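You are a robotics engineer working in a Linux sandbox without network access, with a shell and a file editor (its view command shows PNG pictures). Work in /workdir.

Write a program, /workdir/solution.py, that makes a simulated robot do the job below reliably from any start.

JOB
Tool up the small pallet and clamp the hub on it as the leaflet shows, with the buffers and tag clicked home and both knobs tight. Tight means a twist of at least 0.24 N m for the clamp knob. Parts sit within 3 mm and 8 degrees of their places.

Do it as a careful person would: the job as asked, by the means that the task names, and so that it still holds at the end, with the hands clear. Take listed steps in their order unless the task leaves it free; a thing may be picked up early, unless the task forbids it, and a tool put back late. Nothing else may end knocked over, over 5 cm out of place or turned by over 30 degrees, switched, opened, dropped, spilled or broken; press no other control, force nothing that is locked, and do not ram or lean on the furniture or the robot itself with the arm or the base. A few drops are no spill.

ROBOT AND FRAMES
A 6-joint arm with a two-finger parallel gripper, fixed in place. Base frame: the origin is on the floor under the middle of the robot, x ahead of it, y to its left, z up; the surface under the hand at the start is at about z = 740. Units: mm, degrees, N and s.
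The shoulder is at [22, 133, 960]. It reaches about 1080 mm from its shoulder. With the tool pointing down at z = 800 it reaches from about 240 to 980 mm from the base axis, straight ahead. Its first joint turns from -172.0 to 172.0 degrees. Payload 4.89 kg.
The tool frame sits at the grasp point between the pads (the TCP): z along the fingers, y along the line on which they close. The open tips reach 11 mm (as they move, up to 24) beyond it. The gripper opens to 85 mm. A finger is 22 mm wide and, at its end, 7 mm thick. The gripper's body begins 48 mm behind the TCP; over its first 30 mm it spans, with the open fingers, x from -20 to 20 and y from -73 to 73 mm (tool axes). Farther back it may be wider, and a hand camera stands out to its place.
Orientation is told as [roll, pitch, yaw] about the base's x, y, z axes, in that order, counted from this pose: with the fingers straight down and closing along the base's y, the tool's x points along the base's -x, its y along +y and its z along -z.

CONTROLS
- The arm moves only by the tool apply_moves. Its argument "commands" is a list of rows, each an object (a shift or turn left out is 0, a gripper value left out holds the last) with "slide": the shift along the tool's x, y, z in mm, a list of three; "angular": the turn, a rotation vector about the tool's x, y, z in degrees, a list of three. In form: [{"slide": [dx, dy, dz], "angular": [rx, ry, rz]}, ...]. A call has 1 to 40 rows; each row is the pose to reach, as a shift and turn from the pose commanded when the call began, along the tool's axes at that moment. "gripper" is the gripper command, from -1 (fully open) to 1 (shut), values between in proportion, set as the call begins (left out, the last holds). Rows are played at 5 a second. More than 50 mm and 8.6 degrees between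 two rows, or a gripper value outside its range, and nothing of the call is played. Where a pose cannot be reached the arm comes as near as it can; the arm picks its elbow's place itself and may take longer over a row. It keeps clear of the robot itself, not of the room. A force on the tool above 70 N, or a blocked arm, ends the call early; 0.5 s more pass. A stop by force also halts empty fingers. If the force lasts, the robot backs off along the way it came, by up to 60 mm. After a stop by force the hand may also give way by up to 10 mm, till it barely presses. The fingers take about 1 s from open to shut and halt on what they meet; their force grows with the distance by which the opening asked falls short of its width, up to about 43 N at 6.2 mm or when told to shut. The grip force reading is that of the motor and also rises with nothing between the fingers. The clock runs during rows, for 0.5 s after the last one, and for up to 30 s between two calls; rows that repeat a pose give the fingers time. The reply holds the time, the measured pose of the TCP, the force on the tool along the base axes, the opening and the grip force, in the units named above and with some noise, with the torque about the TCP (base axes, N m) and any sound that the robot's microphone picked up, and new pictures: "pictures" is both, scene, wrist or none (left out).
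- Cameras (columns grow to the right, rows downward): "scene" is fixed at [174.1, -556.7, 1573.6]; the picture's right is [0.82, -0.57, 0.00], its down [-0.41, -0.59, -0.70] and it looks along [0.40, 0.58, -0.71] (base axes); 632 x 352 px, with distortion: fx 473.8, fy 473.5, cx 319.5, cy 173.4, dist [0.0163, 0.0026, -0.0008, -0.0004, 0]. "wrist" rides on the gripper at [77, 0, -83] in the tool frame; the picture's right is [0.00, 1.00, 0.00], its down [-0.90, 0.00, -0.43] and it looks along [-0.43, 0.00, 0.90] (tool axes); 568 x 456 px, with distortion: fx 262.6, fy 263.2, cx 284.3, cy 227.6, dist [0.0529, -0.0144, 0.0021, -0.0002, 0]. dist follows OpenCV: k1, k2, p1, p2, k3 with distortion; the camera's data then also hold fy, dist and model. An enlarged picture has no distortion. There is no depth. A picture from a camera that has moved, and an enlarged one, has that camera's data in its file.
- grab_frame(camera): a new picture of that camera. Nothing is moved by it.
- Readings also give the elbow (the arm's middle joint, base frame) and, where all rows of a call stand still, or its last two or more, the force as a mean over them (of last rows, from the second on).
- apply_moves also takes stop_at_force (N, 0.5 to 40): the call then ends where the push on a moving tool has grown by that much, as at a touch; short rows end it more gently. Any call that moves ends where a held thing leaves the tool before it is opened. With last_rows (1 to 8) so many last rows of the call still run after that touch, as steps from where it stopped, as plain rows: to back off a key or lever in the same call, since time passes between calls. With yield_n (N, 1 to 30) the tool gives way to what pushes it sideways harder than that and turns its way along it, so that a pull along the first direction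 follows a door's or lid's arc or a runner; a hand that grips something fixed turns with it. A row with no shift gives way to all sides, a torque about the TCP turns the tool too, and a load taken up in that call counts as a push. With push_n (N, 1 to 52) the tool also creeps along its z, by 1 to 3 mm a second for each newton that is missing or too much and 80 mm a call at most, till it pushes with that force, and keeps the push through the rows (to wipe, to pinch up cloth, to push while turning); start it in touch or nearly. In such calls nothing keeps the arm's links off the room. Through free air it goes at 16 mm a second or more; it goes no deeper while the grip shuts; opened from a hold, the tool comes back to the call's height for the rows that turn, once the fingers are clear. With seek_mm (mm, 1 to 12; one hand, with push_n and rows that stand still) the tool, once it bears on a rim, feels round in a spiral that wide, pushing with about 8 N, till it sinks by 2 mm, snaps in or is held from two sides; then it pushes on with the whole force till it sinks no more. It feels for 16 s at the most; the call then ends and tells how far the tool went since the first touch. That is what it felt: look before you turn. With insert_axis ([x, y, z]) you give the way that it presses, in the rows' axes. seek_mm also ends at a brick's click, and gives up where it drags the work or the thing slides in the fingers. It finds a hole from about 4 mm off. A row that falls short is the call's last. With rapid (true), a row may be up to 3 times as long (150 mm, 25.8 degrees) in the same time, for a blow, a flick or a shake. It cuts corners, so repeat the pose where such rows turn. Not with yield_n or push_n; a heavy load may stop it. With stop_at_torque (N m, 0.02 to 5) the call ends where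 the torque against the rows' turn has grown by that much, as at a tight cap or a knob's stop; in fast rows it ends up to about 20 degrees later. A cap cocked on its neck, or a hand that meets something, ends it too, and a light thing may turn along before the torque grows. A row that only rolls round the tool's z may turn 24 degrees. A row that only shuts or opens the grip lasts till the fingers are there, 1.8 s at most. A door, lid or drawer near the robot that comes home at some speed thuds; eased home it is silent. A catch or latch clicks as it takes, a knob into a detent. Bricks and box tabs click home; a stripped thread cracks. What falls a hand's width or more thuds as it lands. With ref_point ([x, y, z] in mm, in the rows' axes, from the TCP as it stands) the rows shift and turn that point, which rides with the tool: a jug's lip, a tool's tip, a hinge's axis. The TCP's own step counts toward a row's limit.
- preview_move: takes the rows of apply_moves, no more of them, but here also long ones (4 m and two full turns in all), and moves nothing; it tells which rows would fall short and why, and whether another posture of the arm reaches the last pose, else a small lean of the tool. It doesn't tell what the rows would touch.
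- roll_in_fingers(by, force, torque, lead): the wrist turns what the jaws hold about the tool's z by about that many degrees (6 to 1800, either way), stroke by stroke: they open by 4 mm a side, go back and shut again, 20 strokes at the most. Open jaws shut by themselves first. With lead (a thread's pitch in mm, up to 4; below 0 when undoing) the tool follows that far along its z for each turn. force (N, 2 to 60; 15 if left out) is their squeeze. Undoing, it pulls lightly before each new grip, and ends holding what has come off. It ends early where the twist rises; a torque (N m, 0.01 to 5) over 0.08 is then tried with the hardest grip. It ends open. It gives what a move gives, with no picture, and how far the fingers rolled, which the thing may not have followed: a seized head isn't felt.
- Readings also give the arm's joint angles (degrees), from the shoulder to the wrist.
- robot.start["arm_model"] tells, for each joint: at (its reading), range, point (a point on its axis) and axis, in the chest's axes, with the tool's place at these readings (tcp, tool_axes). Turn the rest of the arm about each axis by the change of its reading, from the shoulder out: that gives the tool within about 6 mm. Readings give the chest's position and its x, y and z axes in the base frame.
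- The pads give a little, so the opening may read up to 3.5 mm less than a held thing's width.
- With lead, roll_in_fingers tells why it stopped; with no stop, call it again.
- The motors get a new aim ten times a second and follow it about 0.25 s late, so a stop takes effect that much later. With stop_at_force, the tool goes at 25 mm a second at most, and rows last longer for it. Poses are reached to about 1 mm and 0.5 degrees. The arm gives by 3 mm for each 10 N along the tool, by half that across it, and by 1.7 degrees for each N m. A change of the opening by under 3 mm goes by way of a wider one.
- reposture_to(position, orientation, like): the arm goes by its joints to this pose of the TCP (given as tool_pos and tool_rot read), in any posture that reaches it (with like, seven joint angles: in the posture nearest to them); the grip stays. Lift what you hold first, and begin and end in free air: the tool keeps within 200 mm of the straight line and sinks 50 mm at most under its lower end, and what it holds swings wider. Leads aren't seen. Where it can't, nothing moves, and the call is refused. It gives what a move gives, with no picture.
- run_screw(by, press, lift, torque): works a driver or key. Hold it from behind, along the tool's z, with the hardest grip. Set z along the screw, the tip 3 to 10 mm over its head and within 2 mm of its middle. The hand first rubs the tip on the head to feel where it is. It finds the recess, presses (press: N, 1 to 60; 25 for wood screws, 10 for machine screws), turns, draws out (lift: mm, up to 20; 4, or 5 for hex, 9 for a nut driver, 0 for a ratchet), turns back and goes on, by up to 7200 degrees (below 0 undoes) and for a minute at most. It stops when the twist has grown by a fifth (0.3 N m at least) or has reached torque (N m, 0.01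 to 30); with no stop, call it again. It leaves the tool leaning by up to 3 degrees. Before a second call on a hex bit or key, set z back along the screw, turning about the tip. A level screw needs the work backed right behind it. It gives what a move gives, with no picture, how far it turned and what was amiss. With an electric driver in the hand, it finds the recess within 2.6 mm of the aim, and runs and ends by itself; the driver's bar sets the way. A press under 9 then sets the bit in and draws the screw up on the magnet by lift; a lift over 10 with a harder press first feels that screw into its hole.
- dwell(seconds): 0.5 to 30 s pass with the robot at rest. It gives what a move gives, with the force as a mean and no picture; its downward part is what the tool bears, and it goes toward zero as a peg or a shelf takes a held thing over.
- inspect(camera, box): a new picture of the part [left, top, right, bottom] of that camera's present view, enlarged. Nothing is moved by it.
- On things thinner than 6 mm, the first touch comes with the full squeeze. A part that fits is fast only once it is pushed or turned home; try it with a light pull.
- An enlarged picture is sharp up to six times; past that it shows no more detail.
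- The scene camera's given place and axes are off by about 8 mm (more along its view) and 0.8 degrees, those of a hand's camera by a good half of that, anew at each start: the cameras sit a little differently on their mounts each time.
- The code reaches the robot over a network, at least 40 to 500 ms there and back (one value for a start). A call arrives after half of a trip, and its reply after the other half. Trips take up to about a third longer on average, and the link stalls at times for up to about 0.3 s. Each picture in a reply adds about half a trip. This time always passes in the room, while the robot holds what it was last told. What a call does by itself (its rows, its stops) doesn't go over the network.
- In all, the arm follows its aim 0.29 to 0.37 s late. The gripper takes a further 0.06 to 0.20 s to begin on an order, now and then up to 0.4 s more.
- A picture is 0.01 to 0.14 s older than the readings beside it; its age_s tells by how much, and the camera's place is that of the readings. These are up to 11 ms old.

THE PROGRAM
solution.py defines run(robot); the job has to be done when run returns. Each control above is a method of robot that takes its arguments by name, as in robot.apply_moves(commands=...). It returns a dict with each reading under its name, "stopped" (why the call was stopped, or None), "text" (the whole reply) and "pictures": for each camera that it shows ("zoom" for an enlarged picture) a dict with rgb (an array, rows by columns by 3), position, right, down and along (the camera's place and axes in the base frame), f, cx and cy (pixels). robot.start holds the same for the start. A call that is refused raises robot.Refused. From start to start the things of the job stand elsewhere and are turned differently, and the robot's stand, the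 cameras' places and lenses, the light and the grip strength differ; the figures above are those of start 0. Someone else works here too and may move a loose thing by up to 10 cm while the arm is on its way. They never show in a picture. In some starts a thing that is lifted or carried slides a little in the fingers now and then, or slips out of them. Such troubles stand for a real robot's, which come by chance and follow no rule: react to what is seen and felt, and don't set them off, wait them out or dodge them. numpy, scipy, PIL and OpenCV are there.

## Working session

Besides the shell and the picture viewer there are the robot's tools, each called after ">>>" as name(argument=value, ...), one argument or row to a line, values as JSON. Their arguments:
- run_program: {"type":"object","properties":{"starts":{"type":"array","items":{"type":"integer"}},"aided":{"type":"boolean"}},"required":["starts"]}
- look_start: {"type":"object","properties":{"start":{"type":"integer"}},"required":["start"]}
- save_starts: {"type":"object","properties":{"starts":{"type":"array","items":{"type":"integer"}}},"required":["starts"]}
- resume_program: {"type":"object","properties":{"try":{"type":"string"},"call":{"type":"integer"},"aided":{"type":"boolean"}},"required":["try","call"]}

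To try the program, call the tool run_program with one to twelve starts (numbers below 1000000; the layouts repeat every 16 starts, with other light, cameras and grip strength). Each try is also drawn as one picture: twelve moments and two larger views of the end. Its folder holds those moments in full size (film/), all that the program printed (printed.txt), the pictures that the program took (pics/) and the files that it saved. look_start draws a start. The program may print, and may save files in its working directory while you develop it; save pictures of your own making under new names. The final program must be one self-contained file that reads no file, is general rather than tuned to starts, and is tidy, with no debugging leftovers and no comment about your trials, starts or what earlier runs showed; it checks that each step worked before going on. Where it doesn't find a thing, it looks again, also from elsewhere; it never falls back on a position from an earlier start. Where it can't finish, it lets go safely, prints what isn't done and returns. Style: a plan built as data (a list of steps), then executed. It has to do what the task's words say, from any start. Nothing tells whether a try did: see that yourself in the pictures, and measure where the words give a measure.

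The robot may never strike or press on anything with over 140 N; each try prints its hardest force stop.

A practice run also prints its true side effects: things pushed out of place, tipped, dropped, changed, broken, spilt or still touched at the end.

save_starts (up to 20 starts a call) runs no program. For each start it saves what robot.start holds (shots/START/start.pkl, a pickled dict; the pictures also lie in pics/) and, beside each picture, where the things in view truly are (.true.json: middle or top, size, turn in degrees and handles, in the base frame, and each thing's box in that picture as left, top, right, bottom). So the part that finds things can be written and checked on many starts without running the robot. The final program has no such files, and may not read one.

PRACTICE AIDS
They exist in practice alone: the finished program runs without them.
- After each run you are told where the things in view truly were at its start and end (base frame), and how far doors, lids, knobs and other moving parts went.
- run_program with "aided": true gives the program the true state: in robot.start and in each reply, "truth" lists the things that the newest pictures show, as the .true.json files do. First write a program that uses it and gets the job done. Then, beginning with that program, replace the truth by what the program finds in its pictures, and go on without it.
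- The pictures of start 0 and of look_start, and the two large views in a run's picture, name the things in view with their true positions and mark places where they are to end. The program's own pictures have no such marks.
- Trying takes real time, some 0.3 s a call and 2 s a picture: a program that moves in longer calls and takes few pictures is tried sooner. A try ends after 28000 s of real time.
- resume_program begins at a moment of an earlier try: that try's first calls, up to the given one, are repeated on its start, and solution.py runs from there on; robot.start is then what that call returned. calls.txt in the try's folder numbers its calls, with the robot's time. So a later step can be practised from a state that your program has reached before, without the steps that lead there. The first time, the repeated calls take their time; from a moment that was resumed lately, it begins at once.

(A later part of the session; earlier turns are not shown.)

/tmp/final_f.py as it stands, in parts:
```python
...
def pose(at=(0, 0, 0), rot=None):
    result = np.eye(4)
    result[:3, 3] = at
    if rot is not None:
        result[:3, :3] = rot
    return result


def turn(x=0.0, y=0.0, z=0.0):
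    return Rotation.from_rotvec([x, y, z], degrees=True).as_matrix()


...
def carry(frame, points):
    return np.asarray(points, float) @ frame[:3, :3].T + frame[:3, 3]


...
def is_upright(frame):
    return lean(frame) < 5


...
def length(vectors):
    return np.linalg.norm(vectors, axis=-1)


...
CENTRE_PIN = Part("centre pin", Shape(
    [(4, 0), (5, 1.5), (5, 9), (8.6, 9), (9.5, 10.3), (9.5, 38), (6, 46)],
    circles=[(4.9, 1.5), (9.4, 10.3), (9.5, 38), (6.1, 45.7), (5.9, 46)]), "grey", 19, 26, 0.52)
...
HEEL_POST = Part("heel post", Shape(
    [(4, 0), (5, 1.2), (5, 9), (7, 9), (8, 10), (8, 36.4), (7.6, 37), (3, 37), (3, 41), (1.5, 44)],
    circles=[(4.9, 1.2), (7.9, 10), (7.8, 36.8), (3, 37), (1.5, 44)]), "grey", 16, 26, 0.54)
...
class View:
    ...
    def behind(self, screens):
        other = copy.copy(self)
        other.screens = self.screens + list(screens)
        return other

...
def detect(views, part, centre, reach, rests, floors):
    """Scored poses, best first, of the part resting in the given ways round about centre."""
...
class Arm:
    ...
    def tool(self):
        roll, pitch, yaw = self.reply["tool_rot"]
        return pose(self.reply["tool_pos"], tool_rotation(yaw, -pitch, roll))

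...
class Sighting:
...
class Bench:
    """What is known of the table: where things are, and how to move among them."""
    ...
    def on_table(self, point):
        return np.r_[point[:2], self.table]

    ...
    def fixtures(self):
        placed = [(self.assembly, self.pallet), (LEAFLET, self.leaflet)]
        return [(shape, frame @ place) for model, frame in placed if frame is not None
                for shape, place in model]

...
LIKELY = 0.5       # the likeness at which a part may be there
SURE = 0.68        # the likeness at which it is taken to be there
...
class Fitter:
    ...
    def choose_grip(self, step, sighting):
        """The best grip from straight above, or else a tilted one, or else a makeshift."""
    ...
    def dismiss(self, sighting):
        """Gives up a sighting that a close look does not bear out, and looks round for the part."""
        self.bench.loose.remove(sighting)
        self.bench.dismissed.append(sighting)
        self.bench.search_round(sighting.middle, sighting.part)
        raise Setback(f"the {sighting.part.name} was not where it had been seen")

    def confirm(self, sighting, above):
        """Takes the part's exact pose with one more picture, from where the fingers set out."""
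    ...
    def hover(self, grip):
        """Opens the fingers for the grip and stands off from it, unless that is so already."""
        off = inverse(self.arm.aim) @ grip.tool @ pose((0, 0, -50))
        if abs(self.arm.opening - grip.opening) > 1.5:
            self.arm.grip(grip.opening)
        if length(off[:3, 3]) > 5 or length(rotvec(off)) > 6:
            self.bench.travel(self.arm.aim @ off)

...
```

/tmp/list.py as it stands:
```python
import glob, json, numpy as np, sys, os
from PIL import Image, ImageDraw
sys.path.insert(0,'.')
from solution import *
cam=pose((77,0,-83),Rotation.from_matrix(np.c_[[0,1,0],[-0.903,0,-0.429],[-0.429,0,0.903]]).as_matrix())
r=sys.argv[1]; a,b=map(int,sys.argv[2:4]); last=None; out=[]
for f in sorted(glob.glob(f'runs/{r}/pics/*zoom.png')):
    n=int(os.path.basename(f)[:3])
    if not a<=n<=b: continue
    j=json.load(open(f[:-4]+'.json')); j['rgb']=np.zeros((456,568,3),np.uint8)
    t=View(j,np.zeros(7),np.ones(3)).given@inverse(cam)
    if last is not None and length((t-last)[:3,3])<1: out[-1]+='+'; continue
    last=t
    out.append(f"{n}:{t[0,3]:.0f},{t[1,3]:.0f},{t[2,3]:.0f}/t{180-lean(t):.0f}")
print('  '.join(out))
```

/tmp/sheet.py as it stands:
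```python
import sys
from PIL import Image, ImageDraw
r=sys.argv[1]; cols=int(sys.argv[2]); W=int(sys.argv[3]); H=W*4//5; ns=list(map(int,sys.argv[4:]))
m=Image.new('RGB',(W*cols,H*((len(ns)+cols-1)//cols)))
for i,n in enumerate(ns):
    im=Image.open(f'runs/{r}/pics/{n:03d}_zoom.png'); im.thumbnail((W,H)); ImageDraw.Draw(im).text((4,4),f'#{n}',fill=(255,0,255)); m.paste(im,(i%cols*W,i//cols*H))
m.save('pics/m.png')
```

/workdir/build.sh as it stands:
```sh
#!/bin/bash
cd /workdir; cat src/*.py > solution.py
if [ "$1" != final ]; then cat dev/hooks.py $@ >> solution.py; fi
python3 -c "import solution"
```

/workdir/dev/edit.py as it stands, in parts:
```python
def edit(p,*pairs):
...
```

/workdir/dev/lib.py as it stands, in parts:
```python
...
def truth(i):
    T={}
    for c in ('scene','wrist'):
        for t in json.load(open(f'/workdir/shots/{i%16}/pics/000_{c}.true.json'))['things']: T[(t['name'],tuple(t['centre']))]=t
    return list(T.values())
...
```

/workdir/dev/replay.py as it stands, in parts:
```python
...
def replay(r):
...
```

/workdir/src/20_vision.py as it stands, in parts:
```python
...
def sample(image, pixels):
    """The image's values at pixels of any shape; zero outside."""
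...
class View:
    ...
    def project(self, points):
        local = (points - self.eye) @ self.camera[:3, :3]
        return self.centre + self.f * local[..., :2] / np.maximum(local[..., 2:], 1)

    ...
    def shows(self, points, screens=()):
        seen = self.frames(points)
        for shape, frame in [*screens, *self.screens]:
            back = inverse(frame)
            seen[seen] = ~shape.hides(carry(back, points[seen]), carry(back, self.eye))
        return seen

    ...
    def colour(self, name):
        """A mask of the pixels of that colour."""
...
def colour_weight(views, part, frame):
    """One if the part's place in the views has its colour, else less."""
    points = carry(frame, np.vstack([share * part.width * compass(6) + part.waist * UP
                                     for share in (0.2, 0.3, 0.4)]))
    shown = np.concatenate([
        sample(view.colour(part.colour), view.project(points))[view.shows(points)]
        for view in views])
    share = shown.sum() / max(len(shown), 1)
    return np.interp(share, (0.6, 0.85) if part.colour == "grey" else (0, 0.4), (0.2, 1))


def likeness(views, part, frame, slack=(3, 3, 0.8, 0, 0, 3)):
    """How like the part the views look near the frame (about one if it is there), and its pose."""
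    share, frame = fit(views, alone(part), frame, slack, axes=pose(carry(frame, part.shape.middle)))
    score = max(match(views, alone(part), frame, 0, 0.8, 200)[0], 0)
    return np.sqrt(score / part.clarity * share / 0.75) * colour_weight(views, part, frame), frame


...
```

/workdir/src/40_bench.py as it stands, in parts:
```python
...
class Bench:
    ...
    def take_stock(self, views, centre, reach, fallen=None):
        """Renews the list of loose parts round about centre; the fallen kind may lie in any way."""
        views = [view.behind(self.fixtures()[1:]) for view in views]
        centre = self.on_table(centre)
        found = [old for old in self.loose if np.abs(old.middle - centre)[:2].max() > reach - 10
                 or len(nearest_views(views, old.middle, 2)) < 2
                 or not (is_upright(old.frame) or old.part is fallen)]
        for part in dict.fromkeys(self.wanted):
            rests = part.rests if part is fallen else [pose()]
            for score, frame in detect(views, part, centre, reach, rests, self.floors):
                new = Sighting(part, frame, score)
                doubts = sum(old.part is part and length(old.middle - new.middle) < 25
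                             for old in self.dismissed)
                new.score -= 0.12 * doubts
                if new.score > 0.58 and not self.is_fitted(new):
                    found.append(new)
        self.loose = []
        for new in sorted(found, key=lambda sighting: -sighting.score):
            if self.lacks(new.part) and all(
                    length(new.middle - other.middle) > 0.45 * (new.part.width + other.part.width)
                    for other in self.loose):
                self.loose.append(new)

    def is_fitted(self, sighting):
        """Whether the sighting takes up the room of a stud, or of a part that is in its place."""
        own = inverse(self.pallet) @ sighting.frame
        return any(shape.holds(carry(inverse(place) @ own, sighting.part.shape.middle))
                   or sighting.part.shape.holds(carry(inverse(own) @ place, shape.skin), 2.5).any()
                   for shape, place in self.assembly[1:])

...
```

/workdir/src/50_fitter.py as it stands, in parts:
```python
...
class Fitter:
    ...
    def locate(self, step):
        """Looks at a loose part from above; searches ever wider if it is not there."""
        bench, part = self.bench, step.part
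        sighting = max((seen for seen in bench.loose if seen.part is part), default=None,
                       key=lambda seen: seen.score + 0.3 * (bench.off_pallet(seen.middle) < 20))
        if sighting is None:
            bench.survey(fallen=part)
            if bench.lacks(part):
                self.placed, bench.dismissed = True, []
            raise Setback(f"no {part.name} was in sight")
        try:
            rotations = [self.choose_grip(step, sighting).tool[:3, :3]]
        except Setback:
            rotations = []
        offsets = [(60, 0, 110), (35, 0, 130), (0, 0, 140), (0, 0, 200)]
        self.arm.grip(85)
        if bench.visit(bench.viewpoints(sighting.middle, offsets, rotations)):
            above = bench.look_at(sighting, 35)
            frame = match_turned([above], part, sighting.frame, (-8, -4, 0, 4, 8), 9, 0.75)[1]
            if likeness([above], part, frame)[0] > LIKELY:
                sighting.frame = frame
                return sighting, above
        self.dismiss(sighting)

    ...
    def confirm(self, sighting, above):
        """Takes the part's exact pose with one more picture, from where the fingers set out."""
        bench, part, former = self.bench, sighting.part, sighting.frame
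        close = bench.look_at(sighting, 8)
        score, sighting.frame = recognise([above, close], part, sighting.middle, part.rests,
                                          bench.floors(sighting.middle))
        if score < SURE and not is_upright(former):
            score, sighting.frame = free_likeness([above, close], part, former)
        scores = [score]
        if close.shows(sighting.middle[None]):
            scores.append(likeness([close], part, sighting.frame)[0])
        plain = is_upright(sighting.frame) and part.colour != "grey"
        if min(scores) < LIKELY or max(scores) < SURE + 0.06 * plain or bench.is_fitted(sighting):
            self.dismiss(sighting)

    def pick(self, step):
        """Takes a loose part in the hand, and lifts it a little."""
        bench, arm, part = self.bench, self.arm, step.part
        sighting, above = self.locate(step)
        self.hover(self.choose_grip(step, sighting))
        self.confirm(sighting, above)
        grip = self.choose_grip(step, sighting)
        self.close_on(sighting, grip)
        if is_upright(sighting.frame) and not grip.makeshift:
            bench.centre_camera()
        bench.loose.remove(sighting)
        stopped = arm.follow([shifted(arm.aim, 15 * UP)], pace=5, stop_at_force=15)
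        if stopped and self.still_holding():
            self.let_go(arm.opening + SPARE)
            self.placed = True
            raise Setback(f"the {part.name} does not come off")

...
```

```bash
cd /workdir && python3 /tmp/list.py 067_start400221 455 484; python3 /tmp/sheet.py 067_start400221 4 400 $(ls runs/067_start400221/pics/*zoom.png | xargs -n1 basename | cut -c1-3 | awk '$1>=466 && $1<483' | tail -3) 483 496 500 513 525 536 545 555 567
```

```text
458:679,176,895/t0  461:800,34,864/t0  464:741,47,827/t0  468:742,49,777/t0  471:702,360,930/t1  473:692,291,871/t0+  483:678,279,914/t1
```

View /workdir/pics/m.png

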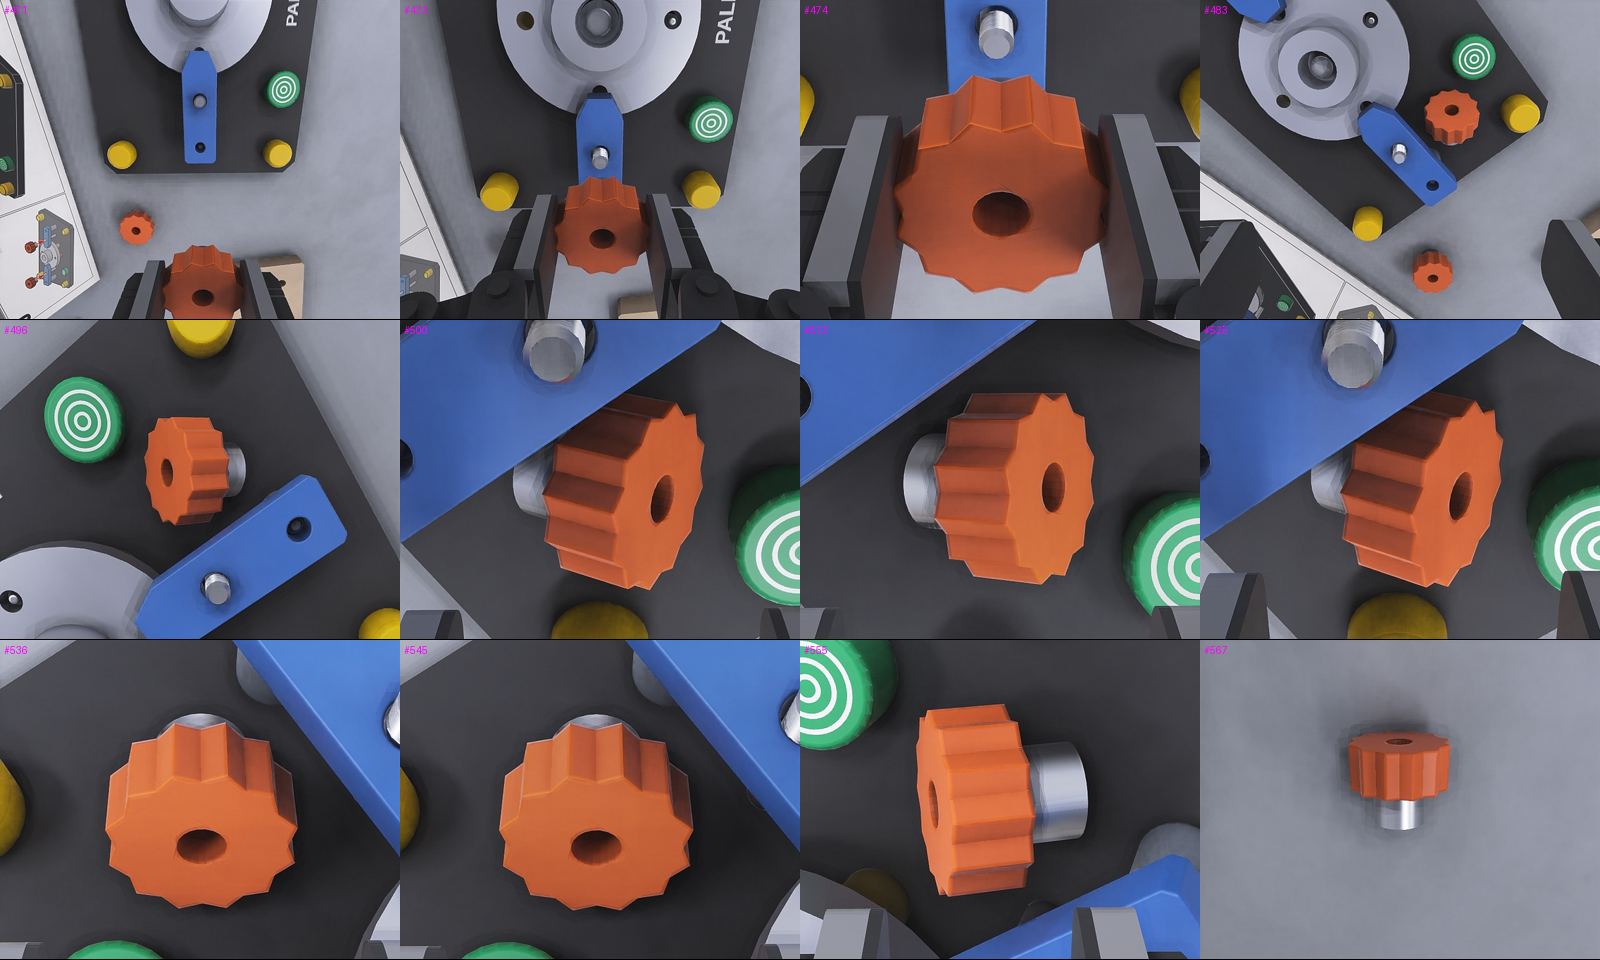

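```bash
cd /workdir && grep -n -B14 -A6 -m1 roll_in runs/067_start400221/calls.txt | cut -d- -f2- ; echo; grep -B7 roll_in runs/067_start400221/calls.txt | tail -22; echo; python3 - <<'E'
import glob
for f in sorted(glob.glob('runs/0[3-6]*/calls.txt')):
    L=[l.split() for l in open(f) if l[0].isdigit()]
    out=[];prev=None
    for a,b in zip(L,L[1:]):
        if b[3]=='roll_in_fingers': out.append(('' if a[3]==b[3] else '| ')+str(round(float(b[1])-float(a[1]))))
    s=' '.join(out)
    if out and (len(out)!=6 or s.count('|')!=2): print(f[5:20],s)
E
```

```text
417 827.4 s apply_moves
418 829.7 s apply_moves
419 829.9 s inspect
420 834.4 s apply_moves
421 836.5 s apply_moves
422 836.7 s inspect
423 838.5 s apply_moves
424 843.5 s apply_moves
425 843.7 s inspect
426 846.3 s apply_moves
427 846.5 s inspect
428 847.1 s inspect
429 849.6 s apply_moves
430 851.8 s apply_moves
431:431 875.1 s roll_in_fingers
432 876.8 s apply_moves
433 879.2 s apply_moves
434 881.1 s apply_moves
435 882.8 s apply_moves
436 883.1 s inspect
437 884.8 s apply_moves

--
538 1109.3 s apply_moves
539 1109.5 s inspect
540 1112.0 s apply_moves
541 1112.3 s inspect
542 1112.8 s inspect
543 1115.3 s apply_moves
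544 1117.7 s apply_moves
545 1177.0 s roll_in_fingers
546 1244.1 s roll_in_fingers
547 1293.4 s roll_in_fingers
--
579 1357.1 s apply_moves
580 1357.3 s inspect
581 1359.9 s apply_moves
582 1360.1 s inspect
583 1360.6 s inspect
584 1362.9 s apply_moves
585 1365.2 s apply_moves
586 1433.2 s roll_in_fingers
587 1500.6 s roll_in_fingers
588 1539.8 s roll_in_fingers

034_start608013 | 69 67 36
058_start560085 | 71 67 37 | 67 68 38 | 14 | 11 | 31 | 30 | 30
060_start560085 | 61 | 68 | 41 | 8 | 13
067_start400221 | 23 | 59 67 49 | 68 67 39
```

```bash
cd /workdir && python3 - <<'E'
exec(open('dev/edit.py').read())
edit('20',('''    """One if the part's place in the views has its colour, else less."""
''','''    """One if the part's place in the views has its colour, else less.

    A grey part is of bright metal and may mirror coloured things, so its worst view is left out.
    """
'''),('''    shown = np.concatenate([
        sample(view.colour(part.colour), view.project(points))[view.shows(points)]
        for view in views])
    share = shown.sum() / max(len(shown), 1)
''','''    shown = [sample(view.colour(part.colour), view.project(points))[view.shows(points)]
             for view in views]
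    if part.colour == "grey" and sum(len(values) > 0 for values in shown) > 1:
        shown = sorted(shown, key=lambda values: np.sum(values < 0.5))[:-1]
    share = sum(map(np.sum, shown)) / max(sum(map(len, shown)), 1)
'''),('''def likeness(views, part, frame, slack=(3, 3, 0.8, 0, 0, 3)):
    """How like the part the views look near the frame (about one if it is there), and its pose."""
''','''def edge_likeness(views, part, frame, slack=(3, 3, 0.8, 0, 0, 3)):
    """How like the part the edges look near the frame (about one if it is there), and its pose."""
'''),('''    return np.sqrt(score / part.clarity * share / 0.75) * colour_weight(views, part, frame), frame
''','''    return np.sqrt(score / part.clarity * share / 0.75), frame


def likeness(views, part, frame, *slack):
    """As edge_likeness, but less where the colour is not the part's."""
    score, frame = edge_likeness(views, part, frame, *slack)
    return score * colour_weight(views, part, frame), frame
'''))
edit('40',('''                doubts = sum(old.part is part and length(old.middle - new.middle) < 25
                             for old in self.dismissed)
                new.score -= 0.12 * doubts
''','''                new.score -= 0.12 * self.doubts(new)
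'''),('''    def is_fitted(self, sighting):
''','''    def doubts(self, sighting):
        """How often such a part has been looked for at this place in vain."""
        return sum(old.part is sighting.part and length(old.middle - sighting.middle) < 25
                   for old in self.dismissed)

    def is_fitted(self, sighting):
'''))
edit('50',('''        """Takes the part's exact pose with one more picture, from where the fingers set out."""
''','''        """Takes the part's exact pose with one more picture; tells whether it is still there."""
'''),('''            scores.append(likeness([close], part, sighting.frame)[0])
        plain = is_upright(sighting.frame) and part.colour != "grey"
        if min(scores) < LIKELY or max(scores) < SURE + 0.06 * plain or bench.is_fitted(sighting):
            self.dismiss(sighting)
''','''            scores.append(edge_likeness([close], part, sighting.frame)[0])
        plain = is_upright(sighting.frame) and part.colour != "grey"
        return (min(scores) > LIKELY and max(scores) > SURE + 0.06 * plain
                and not bench.is_fitted(sighting))
'''),('''        self.hover(self.choose_grip(step, sighting))
        self.confirm(sighting, above)
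''','''        grip = self.choose_grip(step, sighting)
        self.hover(grip)
        if not self.confirm(sighting, above):
            self.failed.append(grip)
            self.dismiss(sighting)
'''),('''            rotations = [self.choose_grip(step, sighting).tool[:3, :3]]
''','''            other_side = turn(z=70 * bench.doubts(sighting))
            rotations = [other_side @ self.choose_grip(step, sighting).tool[:3, :3]]
'''))
E
grep -n "def colour_weight" -A16 src/20_vision.py; python3 /tmp/sheet.py 067_start400187 5 320 356 359 373 376 384 385 388 391 392 396 433 500 539 561 579
```

```text
275:def colour_weight(views, part, frame):
276-    """One if the part's place in the views has its colour, else less.
277-
278-    A grey part is of bright metal and may mirror coloured things, so its worst view is left out.
279-    """
280-    points = carry(frame, np.vstack([share * part.width * compass(6) + part.waist * UP
281-                                     for share in (0.2, 0.3, 0.4)]))
282-    shown = [sample(view.colour(part.colour), view.project(points))[view.shows(points)]
283-             for view in views]
284-    if part.colour == "grey" and sum(len(values) > 0 for values in shown) > 1:
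285-        shown = sorted(shown, key=lambda values: np.sum(values < 0.5))[:-1]
286-    share = sum(map(np.sum, shown)) / max(sum(map(len, shown)), 1)
287-    return np.interp(share, (0.6, 0.85) if part.colour == "grey" else (0, 0.4), (0.2, 1))
288-
289-
290-def edge_likeness(views, part, frame, slack=(3, 3, 0.8, 0, 0, 3)):
291-    """How like the part the edges look near the frame (about one if it is there), and its pose."""
```

View /workdir/pics/m.png

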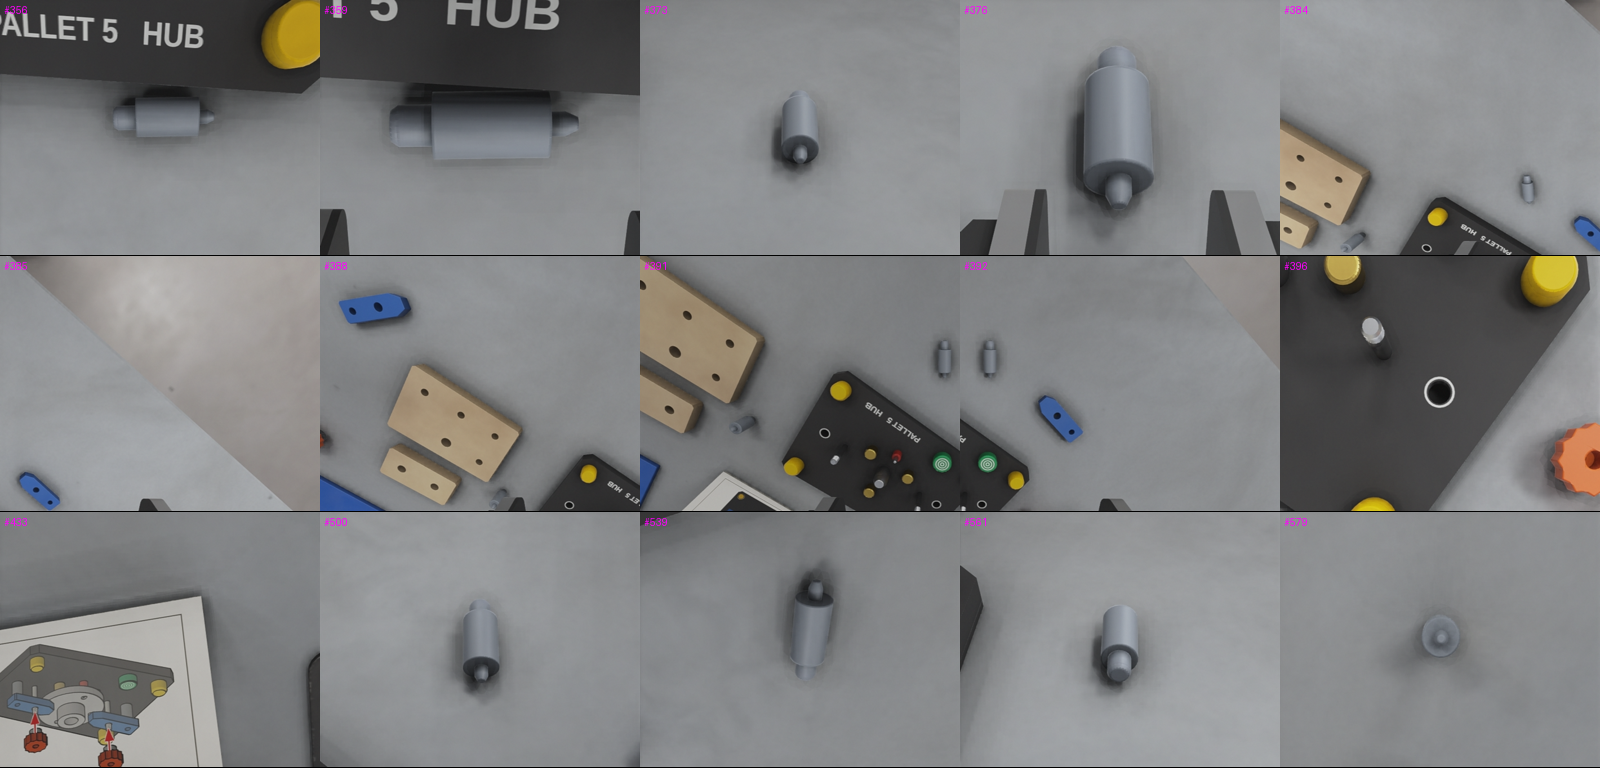

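```bash
cd /workdir && cat > /tmp/r5.py <<'E'
exec(open('/workdir/dev/replay.py').read())
src=open('/tmp/final_f.py').read(); a=src.index('def colour_weight'); new=colour_weight
exec(src[a:src.index('def likeness')]); old=colour_weight; colour_weight=new
_ts=Bench.take_stock
def ts(self,views,centre,reach,fallen=None):
    global colour_weight
    views=[v.behind(self.fixtures()[1:]) for v in views]
    for part in (CENTRE_PIN,HEEL_POST):
        out=[]
        for colour_weight in (old,new):
            d=[(s,f) for s,f in detect(views,part,self.on_table(centre),reach,[pose()],self.floors) if not self.is_fitted(Sighting(part,f,s))]
            tr=[t['centre'] for t in truth(N) if t['name']==part.name]
            out.append(' '.join(f"{s:.2f}{'*' if any(length(carry(f,part.shape.middle)[:2]-c[:2])<6 for c in tr) else ' '}" for s,f in d[:4]))
        print(R,part.name[:6],' -> '.join(out),flush=True)
Bench.take_stock=ts
for R in sys.argv[1:]:
    N=int(R.split('start')[1]); replay(R)
E
export OMP_NUM_THREADS=1 OPENBLAS_NUM_THREADS=1; (python3 /tmp/r5.py $(ls runs | grep ^066) > /tmp/o1 2>&1 & python3 /tmp/r5.py $(ls runs | grep ^067) > /tmp/o2 2>&1; wait); cat /tmp/o1 /tmp/o2
cat > /tmp/x_knob2.py <<'E'


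def run(robot):
    def show(n, r): print(n, r["clock"], r["tool_pos"], r["tool_rot"], r["wrist_force"], r["moment"], r["opening"], r["grasp_force"], r["stopped"], r.get("fingers rolled"), r.get("heard") or "")
    def pic():
        for t in robot.inspect(camera="wrist", box=[214, 200, 354, 330]).get("truth") or []:
            if t["name"] in ("clamp knob", "strap clamp", "small pallet"): print("   ", t["name"], t["centre"], t["yaw"])
    show("start", robot.start); pic()
    r = robot.roll_in_fingers(by=1800, force=25, torque=0.29, lead=1.25); show("roll", r); print(r["text"][-200:]); pic()
E
./build.sh final && cat /tmp/x_knob2.py >> solution.py
```

```text
066_start400085 centre 1.01* 0.69  0.61  0.60  -> 1.01* 0.69  0.61  0.60 
066_start400085 heel p 1.03* 0.98* 0.57  0.49  -> 1.03* 0.98* 0.57  0.49 
066_start400102 centre 0.89* 0.59  0.59  0.57  -> 0.89* 0.59  0.59  0.57 
066_start400102 heel p 0.96* 0.82* 0.54  0.47  -> 0.96* 0.82* 0.54  0.47 
066_start400119 centre 0.93* 0.66  0.56  0.50  -> 0.93* 0.66  0.56  0.50 
066_start400119 heel p 0.90* 0.82* 0.49  0.47  -> 0.90* 0.82* 0.49  0.47 
066_start400136 centre 0.97* 0.65  0.58  0.56  -> 0.97* 0.65  0.58  0.56 
066_start400136 heel p 0.92* 0.87* 0.52  0.51  -> 0.92* 0.87* 0.52  0.51 
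066_start400153 centre 0.94* 0.65  0.61  0.53  -> 0.94* 0.65  0.61  0.53 
066_start400153 heel p 0.96* 0.94* 0.49  0.43  -> 0.96* 0.94* 0.49  0.47 
066_start400170 centre 1.06* 0.58  0.52  0.51  -> 1.06* 0.58  0.52  0.51 
066_start400170 heel p 1.09* 1.00* 0.56  0.52  -> 1.09* 1.00* 0.56  0.52 
067_start400187 centre 1.01* 0.66  0.62  0.60  -> 1.01* 0.66  0.62  0.60 
067_start400187 heel p 1.14* 1.01* 0.55  0.53  -> 1.14* 1.01* 0.55  0.53 
067_start400204 centre 1.01* 0.74  0.68  0.53  -> 1.01* 0.74  0.68  0.53 
067_start400204 heel p 1.00* 0.98* 0.60  0.51  -> 1.00* 0.98* 0.60  0.51 
067_start400221 centre 1.05* 0.67  0.59  0.58  -> 1.05* 0.67  0.59  0.58 
067_start400221 heel p 1.09* 1.03* 0.64  0.53  -> 1.09* 1.03* 0.64  0.53 
067_start400238 centre 0.98* 0.66  0.58  0.56  -> 0.98* 0.66  0.58  0.56 
067_start400238 heel p 0.97* 0.87* 0.53  0.50  -> 0.97* 0.87* 0.53  0.53 
067_start400255 centre 0.93* 0.65  0.57  0.57  -> 0.93* 0.65  0.57  0.57 
067_start400255 heel p 1.07* 0.89* 0.52  0.52  -> 1.07* 0.89* 0.52  0.52 
```

>>> resume_program(
  try="067_start400221",
  call=430,
  aided=true,
)

```text
start 400221: the program ran to its end; ended at 924 s after 3 calls; force stops 0; side effects: none; picture: runs/068_start400221/film.png
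truly, at the start (base frame, mm): small pallet middle [686.0, 229.0, 773.0], turned -97.0 degrees; rest pad middle [801.0, 693.0, 752.0], turned -66.0 degrees; rest pad middle [642.0, 394.0, 752.0], turned -159.0 degrees; rest pad middle [547.0, 317.0, 752.0], turned -90.0 degrees; centre pin middle [456.0, 671.0, 763.0], turned 149.0 degrees; index pin middle [720.0, 413.0, 758.0], turned -130.0 degrees; heel post middle [503.0, 251.0, 762.0], turned 44.0 degrees; strap clamp middle [466.0, 367.0, 746.0], turned 60.0 degrees; heel post middle [638.0, -166.0, 762.0], turned -8.0 degrees; strap clamp middle [417.0, 99.0, 746.0], turned 74.0 degrees; flanged hub middle [780.0, 560.0, 756.0], turned -90.0 degrees; corner buffer middle [831.0, -7.0, 753.0], turned 5.0 degrees; corner buffer middle [541.0, 242.0, 753.0], turned -1.0 degrees; corner buffer middle [685.0, -178.0, 753.0], turned -156.0 degrees; corner buffer middle [544.0, -137.0, 753.0], turned 8.0 degrees; data tag middle [497.0, 162.0, 750.0], turned -32.0 degrees
truly, at the end (base frame, mm): small pallet middle [686.0, 228.0, 773.0], turned -97.0 degrees; index pin middle [651.0, 232.0, 764.0], turned -136.0 degrees; heel post middle [697.0, 323.0, 768.0], turned 107.0 degrees; strap clamp middle [694.0, 298.0, 789.0], turned 83.0 degrees; strap clamp middle [677.0, 157.0, 789.0], turned -97.0 degrees; flanged hub middle [685.0, 227.0, 787.0], turned -97.0 degrees; corner buffer middle [631.0, 342.0, 760.0], turned 88.0 degrees; corner buffer middle [605.0, 131.0, 760.0], turned -108.0 degrees; corner buffer middle [766.0, 325.0, 760.0], turned -72.0 degrees; corner buffer middle [740.0, 115.0, 760.0], turned -29.0 degrees; data tag middle [627.0, 292.0, 759.0], turned 121.0 degrees; clamp knob middle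 [771.0, 399.0, 753.0], turned 175.0 degrees; clamp knob middle [693.0, 292.0, 812.0], turned -122.0 degrees; pallet leaflet middle [924.0, 252.0, 873.0], turned -92.0 degrees; pin board middle [650.0, 540.0, 749.0], turned -90.0 degrees; buffer board middle [650.0, -40.0, 749.0], turned -90.0 degrees
start 851.8 [693.5, 291.4, 838.7] [0.4, 0.1, 83.0] [-0.8, 2.5, -3.6] [0.06, 0.05, 0.0] 32.5 22.2 stopped in row 7: the force on the tool changed by as much as was asked; the commanded pose now lies on the row's line, as far along as the tool got None 
    small pallet [686.0, 228.0, 773.0] -97.0
    strap clamp [694.0, 298.0, 789.0] 83.0
    strap clamp [677.0, 157.0, 789.0] -97.0
roll 923.2 [693.6, 291.5, 836.5] [-0.2, -0.4, -136.8] [-0.3, 0.0, -0.2] [-0.01, 0.02, -0.02] 50.1 0.1 None 1120.0 
 37.7, 0.0, 86.0, 123.2, 90.0, 150.4]
elbow: [308.6, 69.4, 1296.0]
chest position: [-0.1, -0.1, 960.0]
chest axes: [[1.0, 0.0, 0.0], [0.0, 1.0, 0.0], [0.0, 0.0, 1.0]]
fingers rolled: 1120.0
strokes: 7
    small pallet [686.0, 228.0, 773.0] -97.0
    strap clamp [694.0, 298.0, 789.0] 83.0
    strap clamp [677.0, 157.0, 789.0] -97.0
```

```bash
cd /workdir && cat > /tmp/x_knob2.py <<'E'


def run(robot):
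    print(robot.start["text"])
    for t in robot.inspect(camera="wrist", box=[184, 170, 384, 330]).get("truth") or []:
        if t["name"] in ("clamp knob", "strap clamp", "small pallet"): print("   ", t["name"], t["centre"], t["yaw"])
E
./build.sh final && cat /tmp/x_knob2.py >> solution.py
```

```text
(no output)
```

>>> resume_program(
  try="067_start400221",
  call=431,
  aided=true,
)

```text
start 400221: the program ran to its end; ended at 876 s after 1 calls; force stops 0; side effects: none; picture: runs/069_start400221/film.png
truly, at the start (base frame, mm): small pallet middle [686.0, 229.0, 773.0], turned -97.0 degrees; rest pad middle [801.0, 693.0, 752.0], turned -66.0 degrees; rest pad middle [642.0, 394.0, 752.0], turned -159.0 degrees; rest pad middle [547.0, 317.0, 752.0], turned -90.0 degrees; centre pin middle [456.0, 671.0, 763.0], turned 149.0 degrees; index pin middle [720.0, 413.0, 758.0], turned -130.0 degrees; heel post middle [503.0, 251.0, 762.0], turned 44.0 degrees; strap clamp middle [466.0, 367.0, 746.0], turned 60.0 degrees; heel post middle [638.0, -166.0, 762.0], turned -8.0 degrees; strap clamp middle [417.0, 99.0, 746.0], turned 74.0 degrees; flanged hub middle [780.0, 560.0, 756.0], turned -90.0 degrees; corner buffer middle [831.0, -7.0, 753.0], turned 5.0 degrees; corner buffer middle [541.0, 242.0, 753.0], turned -1.0 degrees; corner buffer middle [685.0, -178.0, 753.0], turned -156.0 degrees; corner buffer middle [544.0, -137.0, 753.0], turned 8.0 degrees; data tag middle [497.0, 162.0, 750.0], turned -32.0 degrees
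truly, at the end (base frame, mm): small pallet middle [686.0, 228.0, 773.0], turned -97.0 degrees; centre pin middle [686.0, 228.0, 769.0], turned 113.0 degrees; index pin middle [651.0, 232.0, 764.0], turned -136.0 degrees; heel post middle [697.0, 323.0, 768.0], turned 107.0 degrees; strap clamp middle [694.0, 298.0, 789.0], turned 83.0 degrees; strap clamp middle [677.0, 157.0, 789.0], turned -97.0 degrees; flanged hub middle [685.0, 227.0, 787.0], turned -97.0 degrees; corner buffer middle [631.0, 342.0, 760.0], turned 88.0 degrees; corner buffer middle [605.0, 131.0, 760.0], turned -108.0 degrees; corner buffer middle [766.0, 325.0, 760.0], turned -72.0 degrees; corner buffer middle [740.0, 115.0, 760.0], turned -29.0 degrees; data tag middle [627.0, 292.0, 759.0], turned 121.0 degrees; clamp knob middle [771.0, 399.0, 753.0], turned 175.0 degrees; clamp knob middle [665.0, 310.0, 770.0], turned 166.0 degrees; pallet leaflet middle [924.0, 252.0, 873.0], turned -92.0 degrees; pin board middle [650.0, 540.0, 749.0], turned -90.0 degrees
clock: 875.1
tool_pos: [694.8, 287.9, 841.3]
tool_rot: [-0.4, 0.8, 42.7]
wrist_force: [0.6, 0.0, -0.1]
mean force: [-0.22, -0.11, -0.03]
moment: [-0.04, -0.04, -0.01]
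opening: 0.0
grasp_force: 17.4
joint angles: [13.6, 37.4, 0.0, 85.6, 122.5, 90.7, -29.1]
elbow: [308.8, 67.8, 1299.8]
chest position: [-0.1, -0.1, 960.0]
chest axes: [[1.0, 0.0, 0.0], [0.0, 1.0, 0.0], [0.0, 0.0, 1.0]]
fingers rolled: 220.0
strokes: 2
stopped: the grip shut on nothing
    small pallet [686.0, 228.0, 773.0] -97.0
    strap clamp [694.0, 298.0, 789.0] 83.0
    strap clamp [677.0, 157.0, 789.0] -97.0
    clamp knob [771.0, 399.0, 753.0] 175.0
    clamp knob [665.0, 310.0, 770.0] 166.0
```

```bash
cd /workdir && ./build.sh final && cp solution.py /tmp/final_g.py && awk 'length>100' solution.py; grep -c "^def run" solution.py
```

```text
1
```

>>> run_program(
  starts=[400255,720000,720017,720034,720051,720068],
)

```text
start 400255: the program ran to its end; ended at 1473 s after 569 calls; force stops 0; side effects: none; picture: runs/070_start400255/film.png
truly, at the start (base frame, mm): small pallet middle [665.0, 269.0, 773.0], turned -92.0 degrees; rest pad middle [695.0, 720.0, 752.0], turned -35.0 degrees; rest pad middle [841.0, 547.0, 752.0], turned 55.0 degrees; rest pad middle [594.0, 758.0, 752.0], turned 152.0 degrees; centre pin middle [728.0, 542.0, 763.0], turned -25.0 degrees; index pin middle [745.0, 728.0, 758.0], turned -102.0 degrees; heel post middle [575.0, -65.0, 762.0], turned 14.0 degrees; strap clamp middle [765.0, 474.0, 746.0], turned 116.0 degrees; heel post middle [478.0, 21.0, 762.0], turned 95.0 degrees; strap clamp middle [530.0, 149.0, 746.0], turned -97.0 degrees; flanged hub middle [420.0, 481.0, 756.0], turned 117.0 degrees; corner buffer middle [819.0, -151.0, 753.0], turned 165.0 degrees; corner buffer middle [794.0, -96.0, 753.0], turned 70.0 degrees; corner buffer middle [841.0, -57.0, 753.0], turned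 104.0 degrees; corner buffer middle [415.0, 94.0, 753.0], turned -46.0 degrees; data tag middle [818.0, 25.0, 750.0], turned -64.0 degrees
truly, at the end (base frame, mm): small pallet middle [664.0, 269.0, 773.0], turned -92.0 degrees; rest pad middle [645.0, 239.0, 758.0], turned 162.0 degrees; centre pin middle [664.0, 269.0, 769.0], turned -47.0 degrees; index pin middle [629.0, 270.0, 764.0], turned 6.0 degrees; heel post middle [667.0, 365.0, 768.0], turned 103.0 degrees; strap clamp middle [662.0, 199.0, 789.0], turned -91.0 degrees; heel post middle [661.0, 174.0, 768.0], turned 33.0 degrees; strap clamp middle [666.0, 340.0, 789.0], turned 88.0 degrees; flanged hub middle [664.0, 270.0, 787.0], turned 88.0 degrees; corner buffer middle [729.0, 161.0, 760.0], turned 173.0 degrees; corner buffer middle [735.0, 373.0, 760.0], turned -12.0 degrees; corner buffer middle [599.0, 377.0, 760.0], turned -148.0 degrees; corner buffer middle [593.0, 165.0, 760.0], turned -147.0 degrees; data tag middle [600.0, 327.0, 759.0], turned -36.0 degrees; clamp knob middle [666.0, 333.0, 808.0], turned 48.0 degrees; clamp knob middle [662.0, 205.0, 808.0], turned -10.0 degrees
Setback: the corner buffer was not where it had been seen.
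The clamp knob at (-64, 0) took a twist of 0.48 N m.
The clamp knob at (64, 0) took a twist of 0.38 N m.
The pallet is tooled up, and the hub is clamped.

start 720000: the program ran to its end; ended at 1269 s after 528 calls; force stops 0; side effects: none; picture: runs/070_start720000/film.png
truly, at the start (base frame, mm): small pallet middle [660.0, 50.0, 773.0], turned -90.0 degrees; rest pad middle [542.0, 339.0, 752.0], turned -15.0 degrees; rest pad middle [726.0, 433.0, 752.0], turned -16.0 degrees; rest pad middle [651.0, 212.0, 752.0], turned 65.0 degrees; centre pin middle [462.0, 347.0, 763.0], turned 121.0 degrees; index pin middle [619.0, 480.0, 758.0], turned 41.0 degrees; heel post middle [740.0, -328.0, 762.0], turned 27.0 degrees; strap clamp middle [477.0, 156.0, 746.0], turned -38.0 degrees; heel post middle [705.0, -133.0, 762.0], turned 60.0 degrees; strap clamp middle [635.0, -116.0, 746.0], turned 7.0 degrees; flanged hub middle [781.0, 346.0, 756.0], turned -86.0 degrees; corner buffer middle [542.0, -95.0, 753.0], turned 65.0 degrees; corner buffer middle [815.0, -316.0, 753.0], turned -98.0 degrees; corner buffer middle [507.0, -179.0, 753.0], turned -40.0 degrees; corner buffer middle [814.0, -247.0, 753.0], turned -20.0 degrees; data tag middle [464.0, -74.0, 750.0], turned -127.0 degrees
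truly, at the end (base frame, mm): small pallet middle [658.0, 50.0, 773.0], turned -90.0 degrees; centre pin middle [658.0, 50.0, 769.0], turned 82.0 degrees; index pin middle [623.0, 50.0, 764.0], turned 1.0 degrees; heel post middle [658.0, 145.0, 768.0], turned 167.0 degrees; strap clamp middle [658.0, 121.0, 789.0], turned 90.0 degrees; heel post middle [658.0, -47.0, 768.0], turned 0.0 degrees; strap clamp middle [658.0, -22.0, 789.0], turned -89.0 degrees; flanged hub middle [658.0, 50.0, 787.0], turned -91.0 degrees; corner buffer middle [726.0, 156.0, 760.0], turned 156.0 degrees; corner buffer middle [590.0, -57.0, 760.0], turned -178.0 degrees; corner buffer middle [726.0, -56.0, 760.0], turned -21.0 degrees; corner buffer middle [590.0, 155.0, 760.0], turned 111.0 degrees; data tag middle [592.0, 105.0, 759.0], turned -97.0 degrees; clamp knob middle [658.0, 113.0, 808.0], turned -133.0 degrees; clamp knob middle [658.0, -14.0, 808.0], turned 112.0 degrees; buffer board middle [650.0, -240.0, 749.0], turned -90.0 degrees
Setback: the fingers did not close on the rest pad.
Setback: the rest pad was not where it had been seen.
The clamp knob at (-64, 0) took a twist of 0.45 N m.
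The clamp knob at (64, 0) took a twist of 0.44 N m.
The pallet is tooled up, and the hub is clamped.

start 720017: the program ran to its end; ended at 1408 s after 513 calls; force stops 0; side effects: none; picture: runs/070_start720017/film.png
truly, at the start (base frame, mm): small pallet middle [665.0, 150.0, 773.0], turned -87.0 degrees; rest pad middle [526.0, 219.0, 752.0], turned 92.0 degrees; rest pad middle [550.0, 527.0, 752.0], turned 24.0 degrees; rest pad middle [637.0, 307.0, 752.0], turned -121.0 degrees; centre pin middle [826.0, 537.0, 763.0], turned -83.0 degrees; index pin middle [663.0, 570.0, 758.0], turned 149.0 degrees; heel post middle [532.0, 89.0, 762.0], turned -58.0 degrees; strap clamp middle [422.0, 428.0, 746.0], turned -16.0 degrees; heel post middle [792.0, -242.0, 762.0], turned 93.0 degrees; strap clamp middle [465.0, -137.0, 746.0], turned -151.0 degrees; flanged hub middle [766.0, 399.0, 756.0], turned -87.0 degrees; corner buffer middle [633.0, -323.0, 753.0], turned -101.0 degrees; corner buffer middle [505.0, 31.0, 753.0], turned 19.0 degrees; corner buffer middle [565.0, -221.0, 753.0], turned 87.0 degrees; corner buffer middle [812.0, -126.0, 753.0], turned -118.0 degrees; data tag middle [746.0, -31.0, 750.0], turned -22.0 degrees
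truly, at the end (base frame, mm): small pallet middle [666.0, 149.0, 773.0], turned -87.0 degrees; centre pin middle [666.0, 149.0, 769.0], turned -110.0 degrees; index pin middle [631.0, 147.0, 764.0], turned 126.0 degrees; heel post middle [671.0, 54.0, 768.0], turned -125.0 degrees; strap clamp middle [670.0, 79.0, 789.0], turned -87.0 degrees; heel post middle [661.0, 245.0, 768.0], turned -154.0 degrees; strap clamp middle [663.0, 220.0, 789.0], turned 93.0 degrees; flanged hub middle [666.0, 148.0, 787.0], turned -87.0 degrees; corner buffer middle [739.0, 47.0, 760.0], turned -118.0 degrees; corner buffer middle [728.0, 259.0, 760.0], turned 45.0 degrees; corner buffer middle [592.0, 251.0, 760.0], turned -151.0 degrees; corner buffer middle [603.0, 40.0, 760.0], turned 175.0 degrees; data tag middle [597.0, 202.0, 759.0], turned 1.0 degrees; clamp knob middle [662.0, 213.0, 808.0], turned 49.0 degrees; clamp knob middle [669.0, 85.0, 808.0], turned 6.0 degrees; buffer board middle [650.0, -140.0, 749.0], turned -90.0 degrees
Setback: a move ended early (stopped in row 1: the held thing left the tool; the commanded pose is now the measured one).
The clamp knob at (-64, 0) took a twist of 0.41 N m.
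The clamp knob at (64, 0) took a twist of 0.41 N m.
The pallet is tooled up, and the hub is clamped.

start 720034: the program ran to its end; ended at 1286 s after 565 calls; force stops 0; side effects: none; picture: runs/070_start720034/film.png
truly, at the start (base frame, mm): small pallet middle [478.0, 186.0, 773.0], turned 171.0 degrees; rest pad middle [559.0, 358.0, 752.0], turned 101.0 degrees; rest pad middle [481.0, 326.0, 752.0], turned 134.0 degrees; rest pad middle [785.0, 299.0, 752.0], turned 11.0 degrees; centre pin middle [544.0, 614.0, 763.0], turned -44.0 degrees; heel post middle [766.0, 206.0, 762.0], turned -16.0 degrees; strap clamp middle [503.0, 531.0, 746.0], turned -51.0 degrees; heel post middle [481.0, 15.0, 762.0], turned 174.0 degrees; strap clamp middle [683.0, 245.0, 746.0], turned 14.0 degrees; flanged hub middle [781.0, 536.0, 756.0], turned -91.0 degrees; corner buffer middle [763.0, 158.0, 753.0], turned 83.0 degrees; corner buffer middle [571.0, -52.0, 753.0], turned -81.0 degrees; corner buffer middle [600.0, -196.0, 753.0], turned 50.0 degrees; corner buffer middle [768.0, 60.0, 753.0], turned -3.0 degrees; data tag middle [704.0, 73.0, 750.0], turned -92.0 degrees; clamp knob middle [710.0, 317.0, 753.0], turned -7.0 degrees
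truly, at the end (base frame, mm): small pallet middle [475.0, 185.0, 773.0], turned 171.0 degrees; centre pin middle [475.0, 185.0, 769.0], turned -34.0 degrees; index pin middle [481.0, 220.0, 764.0], turned -99.0 degrees; heel post middle [380.0, 201.0, 768.0], turned 135.0 degrees; strap clamp middle [405.0, 196.0, 789.0], turned 171.0 degrees; strap clamp middle [544.0, 172.0, 789.0], turned -9.0 degrees; flanged hub middle [475.0, 185.0, 787.0], turned -100.0 degrees; corner buffer middle [360.0, 135.0, 760.0], turned -66.0 degrees; corner buffer middle [382.0, 269.0, 760.0], turned 20.0 degrees; corner buffer middle [591.0, 234.0, 760.0], turned 100.0 degrees; corner buffer middle [569.0, 100.0, 760.0], turned -12.0 degrees; data tag middle [541.0, 241.0, 759.0], turned -23.0 degrees; clamp knob middle [538.0, 174.0, 808.0], turned 137.0 degrees; clamp knob middle [412.0, 195.0, 808.0], turned -113.0 degrees; buffer board middle [650.0, -40.0, 749.0], turned -90.0 degrees
Setback: the data tag was not where it had been seen.
The clamp knob at (-64, 0) took a twist of 0.39 N m.
The clamp knob at (64, 0) took a twist of 0.45 N m.
The pallet is tooled up, and the hub is clamped.

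start 720051: the program ran to its end; ended at 1234 s after 506 calls; force stops 0; side effects: none; picture: runs/070_start720051/film.png
truly, at the start (base frame, mm): small pallet middle [578.0, 498.0, 773.0], turned -45.0 degrees; rest pad middle [543.0, 717.0, 752.0], turned -59.0 degrees; rest pad middle [370.0, 572.0, 752.0], turned 113.0 degrees; rest pad middle [232.0, 648.0, 752.0], turned -62.0 degrees; centre pin middle [289.0, 857.0, 763.0], turned 150.0 degrees; index pin middle [306.0, 409.0, 758.0], turned -2.0 degrees; heel post middle [756.0, 414.0, 762.0], turned 107.0 degrees; strap clamp middle [427.0, 425.0, 746.0], turned 172.0 degrees; heel post middle [730.0, 174.0, 762.0], turned 138.0 degrees; strap clamp middle [985.0, 310.0, 746.0], turned -39.0 degrees; flanged hub middle [405.0, 851.0, 756.0], turned -44.0 degrees; corner buffer middle [686.0, 558.0, 753.0], turned -92.0 degrees; corner buffer middle [866.0, 152.0, 753.0], turned -50.0 degrees; corner buffer middle [537.0, 186.0, 753.0], turned 48.0 degrees; corner buffer middle [909.0, 413.0, 753.0], turned 51.0 degrees; data tag middle [583.0, 316.0, 750.0], turned 4.0 degrees
truly, at the end (base frame, mm): small pallet middle [578.0, 496.0, 773.0], turned -45.0 degrees; centre pin middle [578.0, 496.0, 769.0], turned 115.0 degrees; index pin middle [553.0, 471.0, 764.0], turned -16.0 degrees; heel post middle [646.0, 429.0, 768.0], turned 52.0 degrees; strap clamp middle [527.0, 546.0, 789.0], turned 135.0 degrees; heel post middle [509.0, 563.0, 768.0], turned -98.0 degrees; strap clamp middle [628.0, 446.0, 789.0], turned -44.0 degrees; flanged hub middle [578.0, 496.0, 787.0], turned -45.0 degrees; corner buffer middle [605.0, 374.0, 760.0], turned -167.0 degrees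; corner buffer middle [701.0, 470.0, 760.0], turned -45.0 degrees; corner buffer middle [454.0, 522.0, 760.0], turned -177.0 degrees; corner buffer middle [550.0, 619.0, 760.0], turned 101.0 degrees; data tag middle [491.0, 489.0, 759.0], turned 19.0 degrees; clamp knob middle [532.0, 541.0, 808.0], turned 70.0 degrees; clamp knob middle [623.0, 451.0, 808.0], turned -47.0 degrees; buffer board middle [771.0, 290.0, 749.0], turned -45.0 degrees
The clamp knob at (-64, 0) took a twist of 0.42 N m.
The clamp knob at (64, 0) took a twist of 0.44 N m.
The pallet is tooled up, and the hub is clamped.

start 720068: the program ran to its end; ended at 1302 s after 543 calls; force stops 0; side effects: none; picture: runs/070_start720068/film.png
truly, at the start (base frame, mm): small pallet middle [559.0, 252.0, 773.0], turned -80.0 degrees; rest pad middle [547.0, 636.0, 752.0], turned 120.0 degrees; rest pad middle [638.0, 438.0, 752.0], turned -11.0 degrees; rest pad middle [534.0, 581.0, 752.0], turned -170.0 degrees; centre pin middle [686.0, 670.0, 763.0], turned -42.0 degrees; index pin middle [707.0, 280.0, 758.0], turned -110.0 degrees; heel post middle [708.0, 224.0, 762.0], turned 36.0 degrees; strap clamp middle [533.0, 471.0, 746.0], turned -15.0 degrees; heel post middle [811.0, -77.0, 762.0], turned 12.0 degrees; strap clamp middle [524.0, -104.0, 746.0], turned 12.0 degrees; flanged hub middle [764.0, 585.0, 756.0], turned -89.0 degrees; corner buffer middle [809.0, -27.0, 753.0], turned -6.0 degrees; corner buffer middle [774.0, 74.0, 753.0], turned -35.0 degrees; corner buffer middle [710.0, 143.0, 753.0], turned 101.0 degrees; corner buffer middle [462.0, 68.0, 753.0], turned -98.0 degrees; data tag middle [608.0, -192.0, 750.0], turned -151.0 degrees
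truly, at the end (base frame, mm): small pallet middle [559.0, 252.0, 773.0], turned -80.0 degrees; rest pad middle [546.0, 219.0, 758.0], turned 179.0 degrees; centre pin middle [559.0, 253.0, 769.0], turned -71.0 degrees; index pin middle [525.0, 246.0, 764.0], turned -110.0 degrees; heel post middle [576.0, 158.0, 768.0], turned -44.0 degrees; strap clamp middle [547.0, 322.0, 789.0], turned 101.0 degrees; strap clamp middle [571.0, 183.0, 789.0], turned -80.0 degrees; flanged hub middle [559.0, 253.0, 787.0], turned -81.0 degrees; corner buffer middle [473.0, 345.0, 760.0], turned 164.0 degrees; corner buffer middle [607.0, 368.0, 760.0], turned 5.0 degrees; corner buffer middle [644.0, 159.0, 760.0], turned 102.0 degrees; corner buffer middle [510.0, 136.0, 760.0], turned 172.0 degrees; data tag middle [484.0, 296.0, 759.0], turned -101.0 degrees; clamp knob middle [548.0, 315.0, 808.0], turned 178.0 degrees; clamp knob middle [570.0, 189.0, 808.0], turned 9.0 degrees; buffer board middle [650.0, -40.0, 749.0], turned -90.0 degrees
Setback: the rest pad slipped out of the fingers.
The clamp knob at (-64, 0) took a twist of 0.43 N m.
The clamp knob at (64, 0) took a twist of 0.38 N m.
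The pallet is tooled up, and the hub is clamped.
```

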